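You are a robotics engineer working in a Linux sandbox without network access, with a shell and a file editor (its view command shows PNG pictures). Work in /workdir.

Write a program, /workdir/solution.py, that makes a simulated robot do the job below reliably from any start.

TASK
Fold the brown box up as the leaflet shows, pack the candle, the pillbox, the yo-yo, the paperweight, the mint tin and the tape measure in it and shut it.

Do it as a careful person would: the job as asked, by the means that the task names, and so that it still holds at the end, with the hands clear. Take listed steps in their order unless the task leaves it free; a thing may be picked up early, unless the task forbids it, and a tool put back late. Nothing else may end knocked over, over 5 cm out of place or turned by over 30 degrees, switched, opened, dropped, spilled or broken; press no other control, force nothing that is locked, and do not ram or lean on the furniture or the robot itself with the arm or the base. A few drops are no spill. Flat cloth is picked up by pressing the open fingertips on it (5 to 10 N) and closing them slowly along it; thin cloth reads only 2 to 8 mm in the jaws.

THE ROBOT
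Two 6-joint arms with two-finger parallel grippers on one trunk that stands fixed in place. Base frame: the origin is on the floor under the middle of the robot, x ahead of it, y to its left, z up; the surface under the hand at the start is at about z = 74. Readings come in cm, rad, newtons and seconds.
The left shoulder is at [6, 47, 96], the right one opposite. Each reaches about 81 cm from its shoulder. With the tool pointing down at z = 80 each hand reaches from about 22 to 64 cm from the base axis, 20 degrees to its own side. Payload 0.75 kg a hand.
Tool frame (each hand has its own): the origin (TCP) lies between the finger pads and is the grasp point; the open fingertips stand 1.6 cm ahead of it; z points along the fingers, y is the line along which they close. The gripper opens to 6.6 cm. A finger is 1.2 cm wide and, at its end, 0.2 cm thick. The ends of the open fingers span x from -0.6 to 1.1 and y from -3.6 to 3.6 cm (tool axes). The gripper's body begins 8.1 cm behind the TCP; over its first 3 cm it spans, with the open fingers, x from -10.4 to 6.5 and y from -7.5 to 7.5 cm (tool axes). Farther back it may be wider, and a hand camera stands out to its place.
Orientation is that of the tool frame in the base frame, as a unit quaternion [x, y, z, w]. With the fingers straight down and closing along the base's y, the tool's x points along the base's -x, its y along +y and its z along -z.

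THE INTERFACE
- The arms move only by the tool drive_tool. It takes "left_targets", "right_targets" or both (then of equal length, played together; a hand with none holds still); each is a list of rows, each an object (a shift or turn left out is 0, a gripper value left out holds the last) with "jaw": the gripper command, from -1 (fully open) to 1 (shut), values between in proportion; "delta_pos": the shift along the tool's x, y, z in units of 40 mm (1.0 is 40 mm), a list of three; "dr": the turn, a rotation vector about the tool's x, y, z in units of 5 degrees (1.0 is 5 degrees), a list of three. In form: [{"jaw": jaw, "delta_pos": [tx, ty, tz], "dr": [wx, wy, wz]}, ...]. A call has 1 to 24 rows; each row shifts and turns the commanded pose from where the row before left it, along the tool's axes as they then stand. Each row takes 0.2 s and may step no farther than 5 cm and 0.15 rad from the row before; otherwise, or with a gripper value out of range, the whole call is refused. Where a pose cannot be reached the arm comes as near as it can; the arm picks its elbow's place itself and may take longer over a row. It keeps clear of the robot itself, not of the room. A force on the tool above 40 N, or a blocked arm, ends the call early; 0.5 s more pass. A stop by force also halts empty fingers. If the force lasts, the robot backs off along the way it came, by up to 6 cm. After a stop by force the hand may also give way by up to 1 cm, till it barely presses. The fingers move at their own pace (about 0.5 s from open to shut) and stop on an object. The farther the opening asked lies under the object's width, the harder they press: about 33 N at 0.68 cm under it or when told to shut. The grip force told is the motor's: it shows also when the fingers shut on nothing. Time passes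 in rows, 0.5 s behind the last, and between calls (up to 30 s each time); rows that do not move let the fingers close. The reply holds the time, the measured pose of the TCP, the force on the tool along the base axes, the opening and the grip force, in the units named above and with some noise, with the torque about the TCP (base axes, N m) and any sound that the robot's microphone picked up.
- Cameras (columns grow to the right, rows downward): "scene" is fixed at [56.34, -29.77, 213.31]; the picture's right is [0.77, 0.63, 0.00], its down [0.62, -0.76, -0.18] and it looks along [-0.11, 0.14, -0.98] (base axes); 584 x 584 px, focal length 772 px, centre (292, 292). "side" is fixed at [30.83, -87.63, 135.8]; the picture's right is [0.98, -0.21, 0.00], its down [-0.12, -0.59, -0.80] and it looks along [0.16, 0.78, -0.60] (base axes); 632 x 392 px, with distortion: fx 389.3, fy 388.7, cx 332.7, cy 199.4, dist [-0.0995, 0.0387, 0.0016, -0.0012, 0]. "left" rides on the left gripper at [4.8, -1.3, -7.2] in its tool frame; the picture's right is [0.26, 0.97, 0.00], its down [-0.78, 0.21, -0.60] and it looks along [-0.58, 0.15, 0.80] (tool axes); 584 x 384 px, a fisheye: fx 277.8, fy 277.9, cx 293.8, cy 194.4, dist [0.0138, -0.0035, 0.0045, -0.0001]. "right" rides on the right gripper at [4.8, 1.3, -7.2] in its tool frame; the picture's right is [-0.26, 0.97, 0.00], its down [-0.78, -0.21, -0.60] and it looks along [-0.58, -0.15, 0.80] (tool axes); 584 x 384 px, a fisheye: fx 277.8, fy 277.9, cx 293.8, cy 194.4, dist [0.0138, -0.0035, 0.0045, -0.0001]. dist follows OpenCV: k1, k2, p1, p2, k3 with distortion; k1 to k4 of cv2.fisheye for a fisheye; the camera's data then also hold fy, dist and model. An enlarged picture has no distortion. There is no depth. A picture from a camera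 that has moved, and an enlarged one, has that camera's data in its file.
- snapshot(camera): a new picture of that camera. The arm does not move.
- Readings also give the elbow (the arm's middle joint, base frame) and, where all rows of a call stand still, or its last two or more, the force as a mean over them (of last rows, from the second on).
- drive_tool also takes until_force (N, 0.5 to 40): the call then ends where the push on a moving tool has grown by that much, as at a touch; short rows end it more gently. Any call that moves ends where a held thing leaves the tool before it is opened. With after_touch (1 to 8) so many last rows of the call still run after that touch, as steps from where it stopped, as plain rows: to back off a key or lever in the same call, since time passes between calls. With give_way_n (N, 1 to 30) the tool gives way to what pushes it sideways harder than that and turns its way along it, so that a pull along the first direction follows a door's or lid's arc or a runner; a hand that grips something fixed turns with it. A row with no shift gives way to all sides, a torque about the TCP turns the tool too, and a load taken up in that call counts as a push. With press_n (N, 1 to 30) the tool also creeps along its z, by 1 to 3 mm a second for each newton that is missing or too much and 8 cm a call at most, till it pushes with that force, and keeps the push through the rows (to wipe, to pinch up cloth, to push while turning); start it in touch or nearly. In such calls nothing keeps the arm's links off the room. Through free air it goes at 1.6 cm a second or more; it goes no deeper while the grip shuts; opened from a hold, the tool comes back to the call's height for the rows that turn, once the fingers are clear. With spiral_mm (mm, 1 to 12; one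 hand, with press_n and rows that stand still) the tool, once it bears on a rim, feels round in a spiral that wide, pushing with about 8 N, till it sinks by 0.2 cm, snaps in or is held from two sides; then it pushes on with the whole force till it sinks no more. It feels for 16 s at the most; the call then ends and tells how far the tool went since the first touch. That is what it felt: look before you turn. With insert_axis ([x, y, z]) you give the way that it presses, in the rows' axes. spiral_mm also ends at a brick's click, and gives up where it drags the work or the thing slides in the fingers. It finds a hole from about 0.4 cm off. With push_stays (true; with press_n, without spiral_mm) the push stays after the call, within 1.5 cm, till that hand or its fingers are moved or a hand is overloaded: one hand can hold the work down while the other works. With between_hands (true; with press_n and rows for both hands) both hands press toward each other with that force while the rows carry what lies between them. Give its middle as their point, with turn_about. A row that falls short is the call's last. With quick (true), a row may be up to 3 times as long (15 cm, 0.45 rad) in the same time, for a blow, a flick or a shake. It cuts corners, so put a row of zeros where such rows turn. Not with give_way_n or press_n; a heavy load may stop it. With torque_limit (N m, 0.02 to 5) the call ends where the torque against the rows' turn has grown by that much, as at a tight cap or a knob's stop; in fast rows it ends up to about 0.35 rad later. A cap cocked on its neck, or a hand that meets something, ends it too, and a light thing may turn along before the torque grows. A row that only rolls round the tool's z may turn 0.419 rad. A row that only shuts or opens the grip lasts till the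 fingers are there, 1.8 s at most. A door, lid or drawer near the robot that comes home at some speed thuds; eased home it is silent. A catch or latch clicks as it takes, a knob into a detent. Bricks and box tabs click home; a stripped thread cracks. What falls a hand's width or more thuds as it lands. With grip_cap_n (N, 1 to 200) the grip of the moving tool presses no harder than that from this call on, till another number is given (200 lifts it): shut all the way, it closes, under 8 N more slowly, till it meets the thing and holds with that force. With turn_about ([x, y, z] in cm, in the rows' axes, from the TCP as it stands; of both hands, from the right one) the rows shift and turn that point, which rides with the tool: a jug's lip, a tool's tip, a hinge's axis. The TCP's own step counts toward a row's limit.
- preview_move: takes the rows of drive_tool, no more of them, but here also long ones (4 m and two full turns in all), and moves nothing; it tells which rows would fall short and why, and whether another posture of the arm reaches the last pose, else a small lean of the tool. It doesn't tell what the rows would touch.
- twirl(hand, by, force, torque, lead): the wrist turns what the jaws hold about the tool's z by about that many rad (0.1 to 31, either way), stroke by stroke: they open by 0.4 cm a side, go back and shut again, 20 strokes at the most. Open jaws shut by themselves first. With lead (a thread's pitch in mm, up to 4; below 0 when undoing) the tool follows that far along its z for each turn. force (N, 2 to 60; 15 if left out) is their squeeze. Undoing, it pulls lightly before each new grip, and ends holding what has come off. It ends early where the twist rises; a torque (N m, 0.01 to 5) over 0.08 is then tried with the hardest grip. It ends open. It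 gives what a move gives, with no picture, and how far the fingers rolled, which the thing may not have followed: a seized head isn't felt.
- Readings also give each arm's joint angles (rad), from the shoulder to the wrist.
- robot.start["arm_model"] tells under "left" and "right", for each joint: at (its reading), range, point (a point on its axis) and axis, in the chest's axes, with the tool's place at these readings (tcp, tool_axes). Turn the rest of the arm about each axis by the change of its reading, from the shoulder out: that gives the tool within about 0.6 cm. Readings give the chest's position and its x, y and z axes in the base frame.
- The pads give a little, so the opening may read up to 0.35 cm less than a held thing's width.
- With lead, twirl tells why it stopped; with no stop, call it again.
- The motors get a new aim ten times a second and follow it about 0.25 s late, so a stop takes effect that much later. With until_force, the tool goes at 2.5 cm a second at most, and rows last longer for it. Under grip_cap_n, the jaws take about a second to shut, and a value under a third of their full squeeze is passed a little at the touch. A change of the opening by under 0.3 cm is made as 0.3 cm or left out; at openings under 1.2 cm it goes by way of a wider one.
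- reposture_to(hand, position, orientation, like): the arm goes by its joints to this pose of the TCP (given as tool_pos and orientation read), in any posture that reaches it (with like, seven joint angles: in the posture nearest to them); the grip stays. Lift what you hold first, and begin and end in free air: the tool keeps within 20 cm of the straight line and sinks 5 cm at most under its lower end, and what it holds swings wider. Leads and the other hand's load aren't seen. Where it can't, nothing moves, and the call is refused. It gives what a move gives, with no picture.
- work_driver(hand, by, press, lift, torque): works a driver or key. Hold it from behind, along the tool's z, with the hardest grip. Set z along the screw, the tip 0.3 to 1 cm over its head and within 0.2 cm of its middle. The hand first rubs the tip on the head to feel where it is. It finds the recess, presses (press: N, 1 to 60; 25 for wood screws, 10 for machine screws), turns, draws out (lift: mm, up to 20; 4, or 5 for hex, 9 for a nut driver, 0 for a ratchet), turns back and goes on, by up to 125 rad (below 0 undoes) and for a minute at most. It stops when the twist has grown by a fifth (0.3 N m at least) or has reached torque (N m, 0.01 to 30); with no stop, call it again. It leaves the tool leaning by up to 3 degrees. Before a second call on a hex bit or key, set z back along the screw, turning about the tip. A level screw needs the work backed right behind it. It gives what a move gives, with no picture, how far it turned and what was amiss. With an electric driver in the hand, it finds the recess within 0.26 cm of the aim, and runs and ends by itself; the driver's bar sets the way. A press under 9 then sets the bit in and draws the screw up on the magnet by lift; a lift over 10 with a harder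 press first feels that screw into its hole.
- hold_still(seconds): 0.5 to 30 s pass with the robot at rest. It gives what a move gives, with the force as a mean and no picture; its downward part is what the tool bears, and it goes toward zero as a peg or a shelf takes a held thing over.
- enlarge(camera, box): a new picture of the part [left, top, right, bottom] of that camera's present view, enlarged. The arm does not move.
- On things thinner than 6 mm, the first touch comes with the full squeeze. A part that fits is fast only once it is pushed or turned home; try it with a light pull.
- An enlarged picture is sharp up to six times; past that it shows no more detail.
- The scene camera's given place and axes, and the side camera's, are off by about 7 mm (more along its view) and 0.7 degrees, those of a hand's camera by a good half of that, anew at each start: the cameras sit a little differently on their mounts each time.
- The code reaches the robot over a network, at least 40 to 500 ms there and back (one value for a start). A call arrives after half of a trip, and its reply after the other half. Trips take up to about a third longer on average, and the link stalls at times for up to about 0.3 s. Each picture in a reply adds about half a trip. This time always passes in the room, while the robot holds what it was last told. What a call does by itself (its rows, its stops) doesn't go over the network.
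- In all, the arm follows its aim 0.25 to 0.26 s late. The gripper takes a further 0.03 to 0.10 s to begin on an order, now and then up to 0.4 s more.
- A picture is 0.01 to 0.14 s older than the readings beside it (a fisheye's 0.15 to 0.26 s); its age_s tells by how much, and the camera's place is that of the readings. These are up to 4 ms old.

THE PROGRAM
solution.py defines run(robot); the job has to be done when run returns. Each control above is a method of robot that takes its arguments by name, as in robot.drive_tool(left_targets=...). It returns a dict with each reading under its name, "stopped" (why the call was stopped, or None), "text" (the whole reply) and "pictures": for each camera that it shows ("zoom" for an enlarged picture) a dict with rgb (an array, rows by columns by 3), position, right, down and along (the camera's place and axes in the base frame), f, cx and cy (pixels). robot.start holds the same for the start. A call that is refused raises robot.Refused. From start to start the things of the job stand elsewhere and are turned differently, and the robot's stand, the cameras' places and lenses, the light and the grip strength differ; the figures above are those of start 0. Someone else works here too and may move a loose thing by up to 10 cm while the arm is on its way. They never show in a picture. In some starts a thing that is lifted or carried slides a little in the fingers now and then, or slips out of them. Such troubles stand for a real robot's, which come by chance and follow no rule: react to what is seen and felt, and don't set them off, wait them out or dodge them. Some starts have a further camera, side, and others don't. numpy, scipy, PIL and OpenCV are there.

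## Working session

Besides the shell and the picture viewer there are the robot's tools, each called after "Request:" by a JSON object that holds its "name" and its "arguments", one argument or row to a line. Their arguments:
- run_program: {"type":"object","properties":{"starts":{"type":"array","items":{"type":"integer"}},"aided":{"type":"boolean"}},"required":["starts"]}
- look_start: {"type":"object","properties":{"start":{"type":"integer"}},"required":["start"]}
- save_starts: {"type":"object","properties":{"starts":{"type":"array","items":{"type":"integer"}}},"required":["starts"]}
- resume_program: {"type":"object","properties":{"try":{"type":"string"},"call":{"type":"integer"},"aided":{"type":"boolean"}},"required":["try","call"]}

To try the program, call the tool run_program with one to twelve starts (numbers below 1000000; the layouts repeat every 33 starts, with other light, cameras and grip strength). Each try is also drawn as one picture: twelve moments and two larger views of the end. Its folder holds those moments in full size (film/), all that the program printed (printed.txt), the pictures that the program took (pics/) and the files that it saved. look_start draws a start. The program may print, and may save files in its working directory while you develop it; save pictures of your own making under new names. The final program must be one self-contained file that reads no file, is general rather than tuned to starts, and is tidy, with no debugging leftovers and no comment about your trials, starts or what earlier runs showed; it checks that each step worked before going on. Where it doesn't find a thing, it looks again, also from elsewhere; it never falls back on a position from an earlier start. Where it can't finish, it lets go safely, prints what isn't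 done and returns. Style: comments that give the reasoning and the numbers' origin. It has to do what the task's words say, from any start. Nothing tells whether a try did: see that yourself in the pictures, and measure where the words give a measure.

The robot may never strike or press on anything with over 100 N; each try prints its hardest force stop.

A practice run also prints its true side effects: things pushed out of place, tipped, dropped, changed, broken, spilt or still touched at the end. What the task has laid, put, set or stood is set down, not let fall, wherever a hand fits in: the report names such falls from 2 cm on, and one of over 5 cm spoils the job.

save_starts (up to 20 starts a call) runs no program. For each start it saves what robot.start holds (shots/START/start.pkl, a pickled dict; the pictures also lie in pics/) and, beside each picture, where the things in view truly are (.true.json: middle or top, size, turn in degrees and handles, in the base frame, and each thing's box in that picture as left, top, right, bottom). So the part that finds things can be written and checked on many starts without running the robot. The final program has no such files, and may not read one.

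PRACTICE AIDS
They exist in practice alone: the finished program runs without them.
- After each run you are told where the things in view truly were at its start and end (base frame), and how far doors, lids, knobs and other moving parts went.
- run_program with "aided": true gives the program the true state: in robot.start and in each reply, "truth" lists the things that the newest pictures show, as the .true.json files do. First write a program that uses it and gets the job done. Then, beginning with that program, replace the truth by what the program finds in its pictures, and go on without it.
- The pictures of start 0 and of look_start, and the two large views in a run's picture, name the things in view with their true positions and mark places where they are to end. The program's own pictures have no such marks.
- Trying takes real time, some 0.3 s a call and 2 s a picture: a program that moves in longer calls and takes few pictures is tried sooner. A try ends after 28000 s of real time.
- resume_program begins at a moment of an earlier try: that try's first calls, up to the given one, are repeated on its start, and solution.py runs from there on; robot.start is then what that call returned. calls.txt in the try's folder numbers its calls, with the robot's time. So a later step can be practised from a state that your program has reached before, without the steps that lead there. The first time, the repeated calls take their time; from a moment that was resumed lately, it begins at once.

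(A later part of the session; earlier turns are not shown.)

```bash
cd /workdir && cat s/i_job.py && cat w/dev.py && diff w/s_bak11a/g_steps.py s/g_steps.py | head -120
```

```text
# ------------------------------------------------------------------------------------------------- the job

# Calibration views in the blank's frame: fingertips (x, y, z), turn about the vertical, lean toward -y and +x.
VIEWS = {"right": [(-5, 0, 17, 0, 0, 0), (-3, -5, 11, -69, 0, 0), (3, 5, 10, -34, 23, 11), (1, -3, 10, 69, 17, -17),
                   (5, 7, 11, 126, -6, 23), (-5, 7, 9, 57, -17, 11), (-5, -10, 9, 11, 11, -23), (7, -5, 9, 137, 23, 0)],
         "left": [(-3, 21, 17, 0, 0, -11), (-1, 17, 11, -57, 11, -17), (1, 11, 11, -34, 23, -29),
                  (-3, 19, 10, -126, 17, -6), (-1, 9, 11, -92, 6, -34), (-7, 15, 10, 34, -6, -23),
                  (3, 19, 10, 69, 23, -17), (5, 17, 10, -137, 29, -17)]}


def view_poses(hand):
    return [hand_at(vec(x, y, z), -UP, Y, WIDE).turned(spin(np.radians([b, -a, 0])) @ turn(UP, heading), vec(x, y, z))
            for x, y, z, heading, a, b in VIEWS[hand]]


def parking_places(hand, target):
    """Poses close to the shoulder and high over the table, from which the hand's camera looks at the target."""
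    places = [shoulder(hand) + turn(UP, SIDE[hand] * heading) @ vec(out, 0, -4)
              for heading in range(-45, 76, 15) for out in (27, 33)]
    toward = [unit((target - tips) * (1, 1, 0)) for tips in places]
    return [hand_at(tips, way * sin(32) - UP * cos(32), np.cross(UP, way), WIDE) for tips, way in zip(places, toward)]


class Job:
    def __init__(self, robot):
        self.rig = Rig(robot)
        self.right, self.left = self.rig.arms
        self.arms = {arm.hand: arm for arm in self.rig.arms}
        self.whole = Camera(robot.start["pictures"]["scene"], self.rig.bodies())    # kept at its true pose
        self.given_R = self.whole.R
        self.box = Box((42, -15, TABLE), 0)
        self.room, self.overviews, self.sightings = None, [], []
        self.steps = [Fold("far side", 78, 66, 155), Fold("near side", 78, 66, 155),
                      Ear("near", "front"), Ear("near", "back"), Ear("far", "back"), Ear("far", "front"),
                      Fold("wall top", 16, 12, 58), RaiseFront(), RollFront(),
                      Fold("far wing", 85, 78, 172), Fold("near wing", 85, 78, 172), Fold("tuck", 63, 55, 128),
                      BackEars(), RaiseBack(), Pack(), Shut()]

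    def note(self, text):
        pass

    # ---- seeing

    def scene(self, points=None):
        """A scene picture at the camera's true pose: all of it, or enlarged round the points."""
        camera = self.rig.picture("scene", None if points is None else self.whole.frame_round(points))
        return camera.placed(self.whole.p, self.whole.R @ self.given_R.T @ camera.R)

    def hand_view(self, arm):
        camera = self.rig.picture(arm.hand)
        given = Pose(camera.p, camera.R)
        return camera.placed(*true_camera(arm.hand, arm.joints(), given, arm.zero, arm.mount)[:2]), given

    def surround(self, spare):
        edges = self.box.edges()[::8]
        return np.concatenate([edges + spare * k for k in (X, -X, Y, -Y)])

    def other(self, arm):
        return self.left if arm is self.right else self.right

    def park(self, arm, points, kept_free, watching=False):
        """Take a hand to where it hides none of the points and keeps out of the balls `kept_free`."""
        def cost(pose):
            q = arm.solve(pose)
            body, room = body_of(arm.hand, q), (self.room.ease if self.room else ease)(arm.hand, pose.p, pose.R)
            blocked = gap_between(arm.sweep(pose), self.other(arm).body()) < 0
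            return (30 * hidden_by(body, self.whole.p, points).mean() + 5 * (room < 0) + 20 * blocked
                    + max(10 - gap_between(body, kept_free), 0) + abs(q - arm.joints())[:3].sum() / 4
                    + watching * np.linalg.norm(pose.p - self.box.origin) / 40)

        place = min(parking_places(arm.hand, points.mean(0)), key=cost)
        if np.linalg.norm(place.p - arm.goal.p) > 1:
            arm.unload()
            arm.cap = 200
            arm.travel(place, self.headroom())

    def clear_view(self, points, watching=None):
        """Take the hands up and out of the scene camera's view of these points; one may be wanted to watch."""
        for arm in sorted(self.rig.arms, key=lambda k: k is watching):
            if arm is watching or not arm.is_up() or hidden_by(arm.body(), self.whole.p, points).any():
                self.park(arm, points, self.other(arm).body(), arm is watching)

    def travel(self, arm, pose):
        """Take a hand to `pose`; the other arm makes way unless it is at work."""
        other, sweep = self.other(arm), arm.sweep(pose)
        if other.is_up() and gap_between(sweep, other.body()) < 6:
            self.park(other, self.surround(1), sweep)
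        arm.unload()
        arm.cap = 200
        arm.travel(pose, self.headroom())

    def headroom(self):
        return max(self.box.edges()[:, 2].max() - TABLE + 4, 9)

    def look(self, hinges=()):
        """Find the box and the angles of its creases anew; `hinges` may have changed a lot."""
        for attempt in range(4):
            self.clear_view(self.surround(1 + 5 * attempt), self.right)
            if attempt:
                self.box = find_box(self.scene(), self.box, np.arange(-45, 46, 3))[0]
            fit = read_box(self.scene(self.surround(4)), self.hand_view(self.right)[0], self.box, hinges)
            if fit.share > 0.6 and fit.camera.shows(fit.camera.project(fit.box.edges())).mean() > 0.9:
                self.box = fit.box
                return
        raise Unfinished("the box is not to be seen")

    def box_has_moved(self):
        """Check, past the arms, whether somebody has moved the box while they were on their way."""
        fit = place_box(self.scene(self.surround(10)), self.box)
        moved = fit.share > 0.5 and np.linalg.norm(fit.box.edges() - self.box.edges(), axis=1).mean() > 0.6
        if moved:
            self.box = fit.box
        return moved

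    def glance(self):
        if self.box_has_moved():
            raise Snag("the box has moved")

    def support(self, point):
        """Height of the surface that a thing stands on there."""
        if self.box.holds(point):
            return TABLE + CARD
        return TABLE + BOARD_TOP * (self.room.grid.look_up(self.room.off_board, point) < 0)

    def find_things(self):
        """The things by name. Those that the first picture misses are sought farther, and from the hands."""
        floor = self.box.point(np.array([(x, y, 0) for x in (-10, 10) for y in (-9, 9)]))
        places = np.r_[floor[:, :2], self.room.grid.xy[self.room.off_board < 0]]
        things, looks = {}, [(5, None), (16, None), (16, self.left), (16, self.right)]
        for spare, arm in looks:
            low, high = places.min(0) - spare, places.max(0) + spare
            region = Grid(low + 4, high - 2, 3).points(TABLE + 2).reshape(-1, 3)
            self.clear_view(region, arm)
            view = TopView(self.hand_view(arm)[0] if arm else self.scene(region), low, high, TABLE + 2.6)
            points = view.grid.points(TABLE + THING_TOP + 1)
            allowed = (self.room.clearance(points) > 1) & (self.room.support(points) > 0)
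            for thing in things.values():
                allowed &= np.linalg.norm((points - thing.foot)[..., :2], axis=-1) > 3.2
            things.update(view.find([kind for kind in KINDS if kind.name not in things], allowed, self.support))
            if len(things) == len(KINDS):
                break
        return things

    def survey(self):
        """Find the blank, and from its outline the true pose of the scene camera."""
        for attempt in range(4):
            self.overviews.append(self.scene() if attempt else self.whole)
            self.box, score = find_box(self.overviews[-1], self.box, np.arange(-180, 180, 3))
            self.clear_view(self.surround(3) if score > 1 else Grid((25, -55), (60, 25), 5).points(TABLE).reshape(-1, 3))
            self.overviews.append(self.scene())
            self.box = find_box(self.overviews[-1], self.box, np.arange(-180, 180, 3))[0]
            camera = self.scene(self.surround(4))
            fit = fit_edges(camera, self.box, (16, 10, 6, 4, 3, 2, 2), box_play=(2, 3), camera_play=(1.0, 0.7))
            if fit.share > 0.7:
                self.box = fit.box
                self.whole = self.whole.placed(fit.camera.p, fit.camera.R @ camera.R.T @ self.whole.R)
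                self.blank = self.box
                self.map_room()
                return
        raise Unfinished("the blank is not to be seen")

    def map_room(self):
        self.room = Room([camera.placed(self.whole.p, self.whole.R) for camera in self.overviews], self.blank)

    def calibrate(self, arm):
        """Look at the blank from many sides to learn where the hand truly is."""
        views = view_poses(arm.hand)
        for k in range(2 * len(views)):
            seen = sum(sighting.hand == arm.hand for sighting in self.sightings)
            if k >= len(views) and seen >= 6:
                break
            pose = eased(arm.hand, self.world(views[k % len(views)].shifted(3 * UP * (k // len(views)))), spare=1)
            if self.room.ease(arm.hand, pose.p, pose.R) < 0:
                continue
            self.travel(arm, pose)
            arm.settle(0.1, 1)
            camera, given = self.hand_view(arm)
            if self.box_has_moved():
                self.look()
                continue
            fit = fit_edges(camera, self.box, (40, 30, 20, 14, 9, 6, 4, 3, 3), camera_play=(1, 4))
            if fit.count >= 40 and fit.share > 0.75:
                self.sightings.append(sighting_of(arm.hand, arm.joints(), given, fit))
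                self.put_right(calibrate(self.rig.arms, self.sightings, self.box.origin))
        if sum(sighting.hand == arm.hand for sighting in self.sightings) < 4:
            raise Unfinished(f"the {arm.hand} hand's camera does not find the blank")

    def put_right(self, change):
        self.sightings = [seen._replace(found=change(seen.found)) for seen in self.sightings]
        self.whole = self.whole.placed(*change(Pose(self.whole.p, self.whole.R))[:2])
        self.box, self.blank = (box.put(change(Pose(box.origin, box.R))) for box in (self.box, self.blank))

    # ---- working

    def world(self, pose):
        return self.box.world(pose)

    def way(self, need):
        return best_way(self.room, self.box, need)

    def hover(self, arm, pose, rise=7.0, glance=True):
        """Bring a hand over a pose of the box frame."""
        self.travel(arm, eased(arm.hand, self.world(pose).shifted(rise * UP), spare=-0.25))
        if glance:
            self.glance()

    def attempt(self, work, hinges=()):
        try:
            work()
        except Snag as snag:
            print(f"Stopped ({snag}); looking again.")
            for arm in self.rig.arms:
                self.room.caution += 1.0 * (not arm.in_step)
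                arm.back_off()
        self.look(hinges)

    def make_room(self, needs, later):
        for _ in range(3):
            carry = Carry(self.box)
            place = better_place(self.room, self.box, needs, later, carry)
            if place is None:
                return
            self.attempt(lambda: carry.run(self, place))

    def work_through(self, step, later):
        self.room.caution = 0.0
        for _ in range(step.tries):
            if step.done(self):
                return
            self.make_room(step.needs(self.box), [need for other in later for need in other.needs(self.box)])
            self.attempt(lambda: step.run(self), step.hinges)
        if not (step.done(self) or step.will_do(self)):
            raise Unfinished(f"{step.name} does not take")

    def prepare(self):
        self.survey()
        self.calibrate(self.right)
        self.look()
        sides = self.steps[:2]
        # The left hand is calibrated about where it will work, over the blank's front.
        self.make_room([Need("left", {0: [hand_at(vec(-2, 14, 3), -UP, Y)]})],
                       [need for step in sides for need in step.needs(self.box)])
        self.calibrate(self.left)
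        self.map_room()
        self.look()
        # The handier side goes first; once it stands, the blank is easily carried by it.
        here = place_of(self.room, self.box)
        self.steps[:2] = sorted(sides, key=lambda step: -min(here.suit(step.needs(self.box))[0], 1.5))

    def run(self):
        try:
            self.prepare()
            while self.steps:
                self.work_through(self.steps[0], self.steps[1:3])
                self.steps.pop(0)
        except (Unfinished, Snag, self.rig.robot.Refused) as trouble:
            print(f"Giving up: {trouble}. Not done: {', '.join(step.name for step in self.steps)}.")
            for arm in self.rig.arms:
                arm.back_off()


def run(robot):
    Job(robot).run()


# =============================================================== DEV
import pickle, builtins, traceback, time, os
np.set_printoptions(precision=2, suppress=True, linewidth=200)
_log = open('out.txt', 'w')
def print(*a): builtins.print(*a, file=_log, flush=True)
def tname(h): return 'brown box ' + h.replace('far', 'left').replace('near', 'right').replace('wing', 'lid wing').replace('tuck', 'lid flap')
def short(h): return {'front wall': 'F', 'wall top': 'T', 'inner wall': 'I', 'back wall': 'B', 'lid': 'L', 'tuck': 'K'}.get(h) or ''.join(w[0] for w in h.split())
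_call = Rig.call
def call(self, control, **k):
    r = _call(self, control, **k); self.n = getattr(self, 'n', 0) + 1
    if 'truth' in r:
        self.newest = {x['name'] for x in r['truth']}; self.truth = {**getattr(self, 'truth', {}), **{x['name']: x for x in r['truth']}}
    if control == 'drive_tool' and r.get('stopped'): print('   STOP', self.n, r['stopped'][11:70]); builtins.print('STOP', r['stopped'], file=_trace)
    if 'out of reach' in r['text']: print('   ', self.n, [l[:200] for l in r['text'].split('\n') if 'out of reach' in l])
    for l in re.findall(r'heard:.*', r['text']): print('   ', self.n, l[:80])
    return r
Rig.call = call
_trace = open('trace.txt', 'w'); JOB = []
_send = Arm.send
def send(self, rows, quick):
    goal = self.goal
    try: return _send(self, rows, quick)
    finally:
        b = JOB[0].box; builtins.print(self.rig.n, f'{self.rig.reply["time_s"]:.0f}', self.hand[0], len(rows), 'Q' * quick, b.local(goal.tips), 'e', (self.pose().tips - goal.tips) @ b.R, 'F', vec(*self.read('ft_force')).round(), f'p{np.linalg.norm(self.push):.0f} w{self.opening:.1f}/{self.read("width")} f{self.read("finger_force")}',
            'way', self.way.round().astype(int), 't', self.trim.round(1), file=_trace, flush=True)
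Arm.send = send
_pic = Rig.picture
def picture(self, camera, part=None):
    c = _pic(self, camera, part); c.raw = dict(next(iter(self.reply['pictures'].values()))); c.name = camera; return c
Rig.picture = picture
def keep(c): return dict(raw=c.raw, p=c.p, R=c.R, bodies=c.bodies, name=c.name)
def plain(b): return (b.origin, b.yaw, dict(b.angles))
ARM = ('zero', 'mount', 'way', 'trim', 'aimed', 'push', 'opening', 'cap', 'cap_sent', 'in_step')
class Dev(Job):
    def __init__(self, robot):
        JOB.append(self); self.k = 0; self.tb = None; self.data = None
        if not RESUME:
            super().__init__(robot); self.whole.raw = robot.start['pictures']['scene']; self.whole.name = 'scene'; self.rig.n = 0
            self.rig.truth = {x['name']: x for x in robot.start.get('truth', [])}; return
        s = pickle.load(open('/workdir/runs/' + RESUME, 'rb')); robot.start['pictures'] = {'scene': s['whole']['raw']}
        super().__init__(robot); cam = lambda d: Camera(d['raw'], d['bodies']).placed(d['p'], d['R'])
        self.whole = cam(s['whole']); self.whole.raw = s['whole']['raw']; self.whole.name = 'scene'
        self.box, self.blank = Box(*s['box']), Box(*s['blank']); self.tb = s['tb']; self.saved = s['overviews']
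        self.overviews = [cam(d) for d in s['overviews']]; self.map_room()
        names = [k.name for k in self.steps]; self.steps = self.steps[[k[:7] if s['step'][:7] == 'packing' or FROM else k for k in names].index(FROM[:7] or (s['step'][:7] if s['step'][:7] == 'packing' else s['step'])):]
        self.rig.n, self.rig.truth, self.rig.clicks = s['n'], s['truth'], s['clicks']
        for h, a in self.arms.items():
            a.__dict__.update(s[h][0]); a.sent, a.goal = Pose(*s[h][1]), Pose(*s[h][2])
    def mark(self, step):
        s = dict(whole=keep(self.whole), box=plain(self.box), blank=plain(self.blank), tb=self.tb, step=step.name, n=self.rig.n, truth=self.rig.truth, clicks=self.rig.clicks,
                 overviews=self.saved if RESUME else [keep(c) for c in self.overviews])
        for h, a in self.arms.items(): s[h] = ({k: getattr(a, k) for k in ARM}, tuple(a.sent), tuple(a.goal))
        pickle.dump(s, open(f'state_{self.rig.n}.pkl', 'wb'))
    def true_box(self):
        T = self.rig.truth; t = T['brown box']; b = Box((*t['centre'][:2], TABLE), t['yaw'] % 360 - 180, {h: T.get(tname(h), {}).get('now', 0) for h in HINGES})
        if tname('lid') in T:
            p = b.local(vec(*T[tname('lid')]['pivot'])); a = np.degrees(np.arctan2(p[2] - .15, -8.65 - p[1])); b.angles['back wall'] = a if a > 4 else 0
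        return b
    def store(self, kind, c, **more):
        self.k += 1
        pickle.dump(dict(kind=kind, cam=keep(c), box=plain(self.box), truth=self.rig.truth, newest=getattr(self.rig, 'newest', None), n=self.rig.n, tb=self.tb, **more), open(f'd{self.k:03d}_{kind}.pkl', 'wb'))
    def scene(self, points=None):
        self.last = super().scene(points); return self.last
    def hand_view(self, arm):
        r = super().hand_view(arm); self.slant = r[0]; return r
    def look(self, hinges=()):
        before = plain(self.box)
        try: super().look(hinges)
        finally: self.store('look', self.last, before=before, hinges=hinges, slant=keep(self.slant))
        A = self.box.angles; t = self.true_box() if self.rig.truth else None
        fr = lambda h: t and tname('lid' if h == 'back wall' else h) in self.rig.newest
        off = lambda h: fr(h) and abs(t.angles[h] - A[h]) > 3
        print(f'  look {self.rig.n} t{self.rig.reply["time_s"]:.0f}', self.box.origin[:2].round(1), round(self.box.yaw), *(['err', np.r_[self.box.origin[:2] - t.origin[:2], self.box.yaw - t.yaw].round(1)] if t and VERBOSE else []),
              ' '.join(f'{short(h)}{A[h]:.0f}' + (f'/{t.angles[h]:.0f}' if fr(h) else '') for h in HINGES if h in hinges or abs(A[h] - before[2][h]) > 3 or off(h)))
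    def box_has_moved(self):
        b = self.box; m = super().box_has_moved()
        if m: print('   glance', self.rig.n, (self.box.origin - b.origin)[:2], self.box.yaw - b.yaw); self.store('glance', self.last)
        return m
    def find_things(self):
        self.mark(self.step); F = super().find_things(); self.store('things', self.last); T = self.rig.truth
        print('  things', ' '.join(f'{k.name[:4]}' + ('?' if k.name not in F else (str(self.box.local(F[k.name].foot)[:2].round(1)) if self.box.holds(F[k.name].foot) or VERBOSE > 1 else '') + (f' e{e:.1f}' if (e := np.linalg.norm(F[k.name].foot[:2] - T[k.name]['centre'][:2]) if k.name in T else 0) > .6 else '')) for k in KINDS))
        return F
    def note(self, text):
        if text[:4] == 'lift': return print('    ', text)
        if not self.rig.truth: return
        c = self.rig.picture('scene', self.whole.frame_round(self.box.point(vec(0, 3, 5) + np.array([[-12, -10, 0], [12, 10, 0], [-12, 10, 0], [12, -10, 0]])))); t = self.true_box()
        print('    ', text, ' '.join(f'{short(h)}{t.angles[h]:.0f}' for h in HINGES if tname(h) in self.rig.newest or h == 'back wall'), self.box.local(t.origin)[:2].round(1), 'tilt', self.rig.truth['brown box'].get('tilt'),
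              'err', (self.right.pose().p - self.right.goal.p).round(1), self.box.local(self.left.pose().tips).round(1))
    def calibrate(self, arm):
        super().calibrate(arm); print('cal', arm.hand, len(self.sightings), np.degrees(arm.zero), arm.mount[:3], 't', self.rig.reply['time_s'])
    def prepare(self):
        if not RESUME: super().prepare()
        self.begun = True
    def way(self, need):
        w = super().way(need); e = place_of(self.room, self.box).ease(need.hand, need.ways[w])[0]
        if e < .4 or w != next(iter(need.ways)): print('   way', need.hand[0], w, round(e, 1))
        return w
    def work_through(self, step, later):
        self.mark(step); print('STEP', self.rig.n, step.name)
        if UNTIL and step.name.startswith(UNTIL): raise SystemExit
        self.snags = 0; self.step = step
        if RESUME and FROM == 'packing+' and isinstance(step, Pack): step.set_in = {k.name for k in KINDS}
        super().work_through(step, later)
    def attempt(self, work, hinges=()):
        def w():
            try: work()
            except Snag:
                self.snags = getattr(self, 'snags', 0) + 1
                if self.snags > (6 if isinstance(getattr(self, 'step', 0), Pack) else 2) and VERBOSE > 1: print(traceback.format_exc()[-500:]); raise SystemExit
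                raise
        super().attempt(w, hinges)
_carry = Carry.run
def carry_run(self, job, place): print('  carry to', place.origin[:2], place.yaw); _carry(self, job, place)
Carry.run = carry_run
_take = Pack.take
def take(self, job, thing, move):
    R = move.pick.R; print('  move', job.rig.n, thing.kind.name, move.hand, thing.foot[:2].round(1), '->', move.put.tips[:2].round(1), 'pitch', round(np.degrees(np.arccos(min(-R[2, 2], 1)))), 'packs' * move.packs)
    try: m = _take(self, job, thing, move)
    finally: job.store('hand', job.slant, thing=(thing.kind.name, thing.foot, thing.heading))
    print('     seen', (m.pick.p - move.pick.p)[:2], 'w', job.arms[move.hand].read('width')); return m
Pack.take = take
def run(robot):
    try: Dev(robot).run()
    except SystemExit: pass
    except Exception: print(traceback.format_exc()[-900:])
def front_note(job, text, save=False):
    c = job.rig.picture('scene', job.whole.frame_round(job.box.point(np.array([[-10, 7, 2], [10, 10, 5.]])), 2)); T = job.rig.truth
    print('    ', text, ' '.join(f'{short(h)}{T[tname(h)]["now"]:.0f}' for h in HINGES if tname(h) in job.rig.newest), 'w', job.left.read('width'), job.left.read('finger_force'), 'tips', job.box.local(job.left.pose().tips), 'box', job.box.local(vec(*T['brown box']['centre'])))
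78a79
>         self.skim = 0.09        # about as far as a fingertip gives under the push
80,83c81,84
<         self.lifting = Need("right", {(sign, roll): [straddle(flap.hinge, flap.out, k, flap.length, sign)
<                                                      for k in (0, roll / 2, roll)]
<                                       for roll in (45, 40) for sign in signs})
<         self.pinching = Need("right", {(sign, lean): [self.pinch_pose(*k, sign, lean) for k in (
---
>         self.lifting = Need("right", {
>             (sign, lean, top): [self.pose(0.8, k, flap.length + 0.8, sign, lean) for k in (-6, top / 2, top)]
>             for lean in (0, 10, -10) for top in (45, 40) for sign in signs})
>         self.pinching = Need("right", {(sign, lean): [self.pose(*k, sign, lean) for k in (
105,110c106,111
<     def lift(self, job, arm):
<         """Pinch the flat flap between its cut edge and the seam of its crease, and roll it up."""
<         flap, (sign, top) = self.flap, job.way(self.lifting)
<         width = min(flap.length + 2.1, WIDE)
<         foot = flap.hinge + flap.out * (flap.length + 0.45) - UP * CARD / 2
<         level = -np.degrees(CARD / width) - 0.5     # one tip on the table and one on the card
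---
>     def pose(self, inset, roll, width, sign, lean, opening=None, rise=0.0):
>         """The inner fingertip stands `inset` inside the crease."""
>         tip = self.flap.hinge - self.flap.out * inset + UP * CARD / 2
>         # A fingertip that rolls or leans stands on its edge or corner, a little higher.
>         raised = tip + UP * (rise + 0.15 * sin(roll) + 0.6 * abs(sin(lean)))
>         return straddle(raised, self.flap.out, roll, width, sign, opening).pitched(lean * sign, tip)
112,113c113,124
<         def standing(height, roll):
<             return straddle_outer(foot + UP * height, flap.out, roll, width, sign, width)
---
>     def lift(self, job, arm):
>         """Pinch the flat flap between its cut edge and a fingertip inside its crease, and roll it up."""
>         sign, lean, top = job.way(self.lifting)
>         width = min(self.flap.length + 2.1, WIDE)
> 
>         def pose(roll, gap=width, opening=None, rise=0.0):
>             inset = (width + gap) / 2 - self.flap.length - 0.45     # the outer tip starts 0.45 cm off the edge
>             return job.world(self.pose(inset, roll, gap, sign, lean, opening, rise + max(-sin(roll) * gap - CARD, 0)))
> 
>         def tip_heights():
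>             here = arm.pose()
>             return here.tips[2] + sign * here.R[2, 1] * width * vec(-0.5, 0.5)
115,116c126,127
<         job.hover(arm, standing(0, -6))
<         arm.line(job.world(standing(0.6, -6)))
---
>         job.hover(arm, job.box.own(pose(2, opening=width)))
>         arm.line(pose(2, rise=0.6))
118d128
<         arm.line(job.world(standing(-0.1, -6)), step=0.4)
120,121c130,139
<         arm.line(job.world(standing(0, level)))
<         arm.bear(26)
---
>         arm.line(pose(2), step=0.4)
>         arm.bear(24)
>         # The inner tip has to bear, and the outer one to skim the table, or it misses the 3 mm edge. That is
>         # finer than the hand's pose is known, so it rocks from one tip to the other and feels both heights.
>         card = tip_heights()[0]
>         arm.follow(pose(roll) for roll in (-1, -4, -6, -6))
>         skimming, roll = tip_heights()[1] - card + self.skim, -6
>         for _ in range(2):
>             roll += np.degrees((skimming - np.diff(tip_heights())[0]) / width)
>             arm.follow([pose(roll)] * 2)
123,125c141,147
<         seam = foot - flap.out * (held + width) / 2 + UP * CARD
<         arm.follow(job.world(straddle(seam + UP * 0.2 * max(sin(roll), 0), flap.out, roll, held, sign))
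<                    for roll in np.linspace(level, top, 8)[1:])
---
>         job.note(f"lift roll {roll:.1f} level {np.degrees((skimming - self.skim) / width):.1f} {np.degrees(np.diff(tip_heights())[0] / width):.1f} held {held}")
>         if self.hinges == ("wall top",) and held < self.flap.length + 0.4:
>             self.skim += 0.06       # the inner wall's crease must not be broken first; the other would then stay flat
>             raise Snag("the inner fingertip slid over the crease")
>         for part in np.split(np.linspace(roll, top, 10)[1:], 3):
>             arm.ease_off()
>             arm.follow(pose(roll, held) for roll in part)
127c149
<         arm.follow(job.world(straddle(seam + UP * 0.6, flap.out, roll, gap, sign, gap))
---
>         arm.follow(job.world(self.pose(0, roll, gap, sign, lean, gap, 0.6))
130,135d151
<     def pinch_pose(self, inset, roll, width, sign, lean, opening=None, rise=0.0):
<         tip = self.flap.hinge - self.flap.out * inset + UP * CARD / 2
<         # A fingertip that rolls or leans stands on its edge or corner, a little higher.
<         raised = tip + UP * (rise + 0.15 * sin(roll) + 0.6 * abs(sin(lean)))
<         return straddle(raised, self.flap.out, roll, width, sign, opening).pitched(lean * sign, tip)
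< 
168c184
<             return self.pinch_pose(inset, roll, width, sign, lean, opening, rise)
---
>             return self.pose(inset, roll, width, sign, lean, opening, rise)
570,572c586,592
<         slopes = self.SWING[:, :2].sum(1)
<         start = [np.interp(min(back + lid, 120), slopes, column) for column in self.SWING.T[2:]]
<         keys = [(back, lid, *start)] + [(b, max(k, lid), *rest) for b, k, *rest in self.SWING if b + k > back + lid]
---
>         if lid > 25:
>             # A creased lid would bend before the back wall rose and jam its wings on the ears, so the
>             # fingertips push at the corner first.
>             keys = [(back, lid, 0.6, 55, 1.2), (self.BACK, lid, 0.6, 55, 1.2), self.SWING[-1]]
>         else:
>             start = [np.interp(back + lid, self.SWING[:, :2].sum(1), column) for column in self.SWING.T[2:]]
>             keys = [(back, lid, *start)] + [(b, max(k, lid), *rest) for b, k, *rest in self.SWING if b + k > back + lid]
574c594
<                  for row in blend([a, b], int((sum(b[:2]) - sum(a[:2])) / 5) + 2)[1:]]
---
>                  for row in blend([a, b], int(abs(np.subtract(b, a)) @ (0.2, 0.2, 0, 0, 1)) + 2)[1:]]
607c627,628
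<         arm.follow(job.world(self.nest(lid, self.TUCK, sign)) for lid in np.arange(73, 82))
---
>         # The outer finger comes to lie on the front wall at about 82 degrees; the lid goes on down as it lets go.
>         arm.follow(job.world(self.nest(lid, self.TUCK, sign)) for lid in (*range(73, 84), 83))
609c630
<         arm.line(job.world(self.presser(81, -12, 3, sign)), job.world(self.presser(81, -12, 5.5, sign)), step=0.6)
---
>         arm.line(job.world(self.presser(86, -12, 3, sign)), job.world(self.presser(86, -12, 5.5, sign)), step=0.6)
629,630c650,652
<         spots = () if box.has(ROLLED) else (0,) if box.angles["far side"] > 20 else (-5, -11, 2)
<         ways.update({("press", y, k): [hand_at(vec(0, y, CARD), -UP, turn(UP, k) @ Y, WIDE)]
---
```

```bash
cd /workdir && grep -h "^T " runs/075*/out.txt | sort; cat w/x1.py; cat runs/074*/out.txt | tail -60
```

```text
T far side sign-1 lean0 skim0 dip0 lev-0.26 got-0.03 held 6.23: 4.71 2.83 -> -99 seen 0
T far side sign-1 lean0 skim0 dip0 lev-0.28 got-0.02 held 5.83: 5.71 5.46 3.13 -> -99 seen 12
T far side sign-1 lean0 skim0 dip0 lev-0.32 got-0.01 held 5.72: 5.6 5.36 3.3 -> -99 seen 16
T far side sign-1 lean0 skim0.04 dip2 lev-0.25 got-0.00 held 6.2: 3.58 0.0 -> -99 seen 0
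T far side sign-1 lean0 skim0.04 dip2 lev-0.29 got-0.00 held 5.7: 5.0 2.52 -> -99 seen 3
T far side sign-1 lean0 skim0.04 dip2 lev-0.29 got0.02 held 6.1: 4.81 2.11 -> -99 seen 0
T far wing sign-1 lean-10 skim0 dip0 lev-0.21 got-0.04 held 5.22: 3.66 1.37 -> 0.2 seen 0
T far wing sign-1 lean0 skim0 dip0 lev-0.26 got-0.01 held 5.47: 3.13 0.85 -> 0.4 seen 0
T far wing sign-1 lean0 skim0 dip0 lev-0.27 got-0.02 held 5.18: 3.7 1.63 -> 0.3 seen 0
T far wing sign-1 lean0 skim0.04 dip2 lev-0.23 got0.01 held 5.5: 4.53 2.28 -> 3.4 seen 0
T far wing sign-1 lean0 skim0.04 dip2 lev-0.26 got0.01 held 5.12: 4.59 0.92 -> 4.6 seen 0
T far wing sign-1 lean0 skim0.04 dip2 lev-0.29 got-0.01 held 4.92: 2.78 -> 1.3 seen 0
T near side sign1 lean0 skim0 dip0 lev-0.30 got-0.02 held 5.97: 3.51 0.74 -> -99 seen 6
T near side sign1 lean0 skim0 dip0 lev-0.32 got-0.04 held 5.66: 5.55 5.33 4.92 -> -99 seen 24
T near side sign1 lean0 skim0.04 dip2 lev-0.25 got0.04 held 6.12: 5.52 5.3 4.96 -> -99 seen 22.5
T near side sign1 lean10 skim0 dip0 lev-0.65 got-0.01 held 5.85: 5.74 5.44 4.96 -> -99 seen 28.5
T near side sign1 lean10 skim0.04 dip2 lev-0.27 got-0.00 held 5.77: 5.17 5.01 2.51 -> -99 seen 21
T near side sign1 lean10 skim0.04 dip2 lev-0.68 got0.07 held 6.53: 5.67 3.33 1.22 -> -99 seen 3
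T near wing sign1 lean0 skim0 dip0 lev-0.25 got-0.01 held 5.3: 3.58 1.74 -> 0.6 seen 4.5
T near wing sign1 lean0 skim0 dip0 lev-0.25 got0.03 held 5.67: 3.94 1.74 -> 0.1 seen 6
T near wing sign1 lean0 skim0.04 dip2 lev-0.29 got0.06 held 5.14: 4.03 1.89 -> 0.1 seen -6
T near wing sign1 lean10 skim0 dip0 lev-0.27 got-0.01 held 5.17: 5.04 4.76 4.28 -> 29.7 seen 28.5
T near wing sign1 lean10 skim0.04 dip2 lev-0.27 got0.03 held 5.4: 4.88 4.62 3.92 -> 29.8 seen 28.5
T tuck sign-1 lean-10 skim0 dip0 lev-0.27 got0.01 held 5.07: 4.93 4.65 4.21 -> 30.1 seen 24
T tuck sign-1 lean0 skim0 dip0 lev-0.31 got-0.00 held 5.07: 4.92 4.48 4.07 -> 27.0 seen 24
T tuck sign-1 lean0 skim0 dip0 lev-0.32 got-0.01 held 5.07: 4.96 4.33 1.7 -> 17.9 seen 27
T tuck sign-1 lean0 skim0.04 dip2 lev-0.27 got0.02 held 5.27: 4.58 2.19 -> 8.4 seen 21
T tuck sign-1 lean0 skim0.04 dip2 lev-0.29 got0.04 held 5.04: 3.14 1.28 -> 0.0 seen 12
T tuck sign-1 lean0 skim0.04 dip2 lev-0.29 got0.06 held 5.24: 3.1 0.68 -> 0.7 seen 3
T wall top sign1 lean0 skim0 dip0 lev-0.26 got-0.02 held 6.08: 5.97 5.42 4.63 -> -99 seen 7.5
T wall top sign1 lean0 skim0 dip0 lev-0.28 got-0.01 held 6.22: 6.08 5.64 4.62 -> -99 seen 3.0
T wall top sign1 lean0 skim0 dip0 lev-0.32 got0.03 held 6.05: 5.96 5.75 5.22 -> -99 seen 16.5
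T wall top sign1 lean0 skim0.04 dip2 lev-0.27 got-0.00 held 6.1: 5.37 5.22 4.66 -> -99 seen 12.0
T wall top sign1 lean0 skim0.04 dip2 lev-0.30 got0.02 held 5.9: 5.03 4.58 4.49 -> -99 seen 6.0
T wall top sign1 lean0 skim0.04 dip2 lev-0.33 got0.03 held 6.18: 5.4 4.77 4.51 -> -99 seen 7.5
def tru(job, h):
    job.rig.picture('scene', job.whole.frame_round(job.box.point(np.array([[-16,-14,0],[16,14,0.]]))))
    t = job.rig.truth.get(tname(h)); return (t['now'] if tname(h) in job.rig.newest else -99)
def trial(job, name, skim, cap, press, rolls, sign=None, off=0.45):
    self = Fold(name, 78, 66, 155); arm = job.right
    sg, lean, top = job.way(self.lifting); sign = sign or sg
    width = min(self.flap.length + 2.1, WIDE)
    def pose(roll, gap=width, opening=None, rise=0.0):
        inset = (width + gap) / 2 - self.flap.length - off
        return job.world(self.pose(inset, roll, gap, sign, lean, opening, rise + max(-sin(roll) * gap - CARD, 0)))
    def th():
        here = arm.pose(); return here.tips[2] + sign * here.R[2, 1] * width * vec(-0.5, 0.5)
    job.hover(arm, job.box.own(pose(-2.4, opening=width)))
    arm.line(pose(-2.4, rise=0.6)); arm.settle(); arm.push = -5 * UP; arm.line(pose(-2.4), step=0.4); arm.bear(press)
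    roll = -2.4
    for _ in range(2):
        roll += np.degrees((-0.27 + skim - np.diff(th())[0]) / width); arm.follow([pose(roll)] * 2)
    held = arm.grip(0, cap=cap); o = f'{name} sign{sign} lean{lean} skim{skim} cap{cap} p{press} held {held} z{(th()-TABLE).round(2)}:'
    for r in rolls:
        arm.follow([pose(roll + r, held)])
        o += f' [{np.degrees(np.diff(th())[0]/width):.1f} w{arm.read("width")} f{arm.read("finger_force"):.0f} Fz{arm.read("ft_force")[2]:.0f} z{th()[0]-TABLE:.2f} a{tru(job,name)}]'
        if arm.read('width') < 3.5: break
    print(o); arm.follow([pose(-2, held)]*2); arm.unload(rise=.5); arm.grip(WIDE); job.look((name,))
def exp(job):
    job.step = None
    R = (0.5, 1, 1.5, 2, 3, 4, 5)
    trial(job, 'far side', 0.09, 10, 24, R)
    trial(job, 'far side', 0.0, 10, 24, R)
    trial(job, 'far side', 0.0, 5, 24, R)
    trial(job, 'far side', 0.0, 20, 24, R)
    trial(job, 'far side', 0.0, 10, 24, R, sign=1)
far side sign-1 lean0 skim0.09 cap10 p24 held 6.01 z[0.28 0.12]: [-1.3 w6.01 f9 Fz22 z0.28 a0.3] [-0.7 w6.01 f9 Fz23 z0.26 a1.2] [-0.2 w6.01 f9 Fz24 z0.25 a1.7] [0.0 w6.01 f9 Fz23 z0.25 a2.1] [1.1 w6.01 f8 Fz24 z0.25 a3.5] [2.4 w4.39 f1 Fz26 z0.23 a1.0] [3.2 w2.83 f2 Fz23 z0.15 a1.0]
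  look 113 t134 [42.7 -8.4] -31 err [ 0.2 -0.2  0.1] fs3
far side sign-1 lean0 skim0.0 cap10 p24 held 6.04 z[ 0.27 -0.02]: [-2.5 w6.04 f10 Fz20 z0.28 a0.4] [-1.9 w6.04 f9 Fz22 z0.27 a0.9] [-1.4 w6.03 f9 Fz22 z0.27 a1.5] [-1.1 w6.03 f10 Fz22 z0.26 a1.9] [-0.1 w6.03 f10 Fz24 z0.27 a3.5] [1.0 w6.02 f9 Fz22 z0.27 a4.8] [1.9 w6.01 f9 Fz22 z0.25 a6.1]
  look 148 t179 [42.7 -8.4] -31 err [ 0.3 -0.1 -0.9] fs4
far side sign-1 lean0 skim0.0 cap5 p24 held 6.47 z[ 0.26 -0.02]: [-2.1 w6.01 f6 Fz22 z0.27 a0.8] [-2.1 w6.01 f6 Fz22 z0.28 a0.8] [-1.5 w6.01 f6 Fz22 z0.27 a1.7] [-1.0 w6.01 f6 Fz21 z0.26 a2.3] [-0.1 w6.01 f6 Fz23 z0.26 a3.6] [0.8 w5.99 f5 Fz23 z0.27 a4.8] [1.9 w5.99 f5 Fz22 z0.26 a6.3]
  look 182 t224 [42.6 -8.5] -31 err [ 0.2 -0.2 -0. ] fs4
far side sign-1 lean0 skim0.0 cap20 p24 held 5.82 z[ 0.3  -0.01]: [-2.4 w5.81 f18 Fz25 z0.29 a0.8] [-2.2 w5.81 f18 Fz22 z0.30 a1.1] [-1.5 w5.81 f18 Fz22 z0.27 a1.9] [-1.1 w5.8 f18 Fz23 z0.27 a2.5] [-0.2 w5.8 f18 Fz24 z0.26 a3.8] [1.0 w5.79 f18 Fz25 z0.26 a5.4] [1.8 w5.79 f18 Fz23 z0.24 a6.4]
  look 218 t269 [41.8 -8.2] -31 err [ 0.2 -0.2 -0.7] fs3
far side sign1 lean0 skim0.0 cap10 p24 held 6.01 z[ 0.26 -0.03]: [-2.4 w6.01 f8 Fz27 z0.27 a1.5] [-1.9 w5.99 f10 Fz26 z0.27 a2.3] [-1.4 w5.99 f9 Fz26 z0.25 a2.7] [-1.0 w5.99 f9 Fz25 z0.26 a3.3] [-0.0 w5.98 f9 Fz25 z0.27 a4.6] [1.0 w5.97 f9 Fz24 z0.25 a5.9] [1.8 w5.95 f9 Fz26 z0.25 a7.1]
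  look 252 t313 [41.8 -8.2] -31 err [ 0.3 -0.2 -0.8] fs3
```

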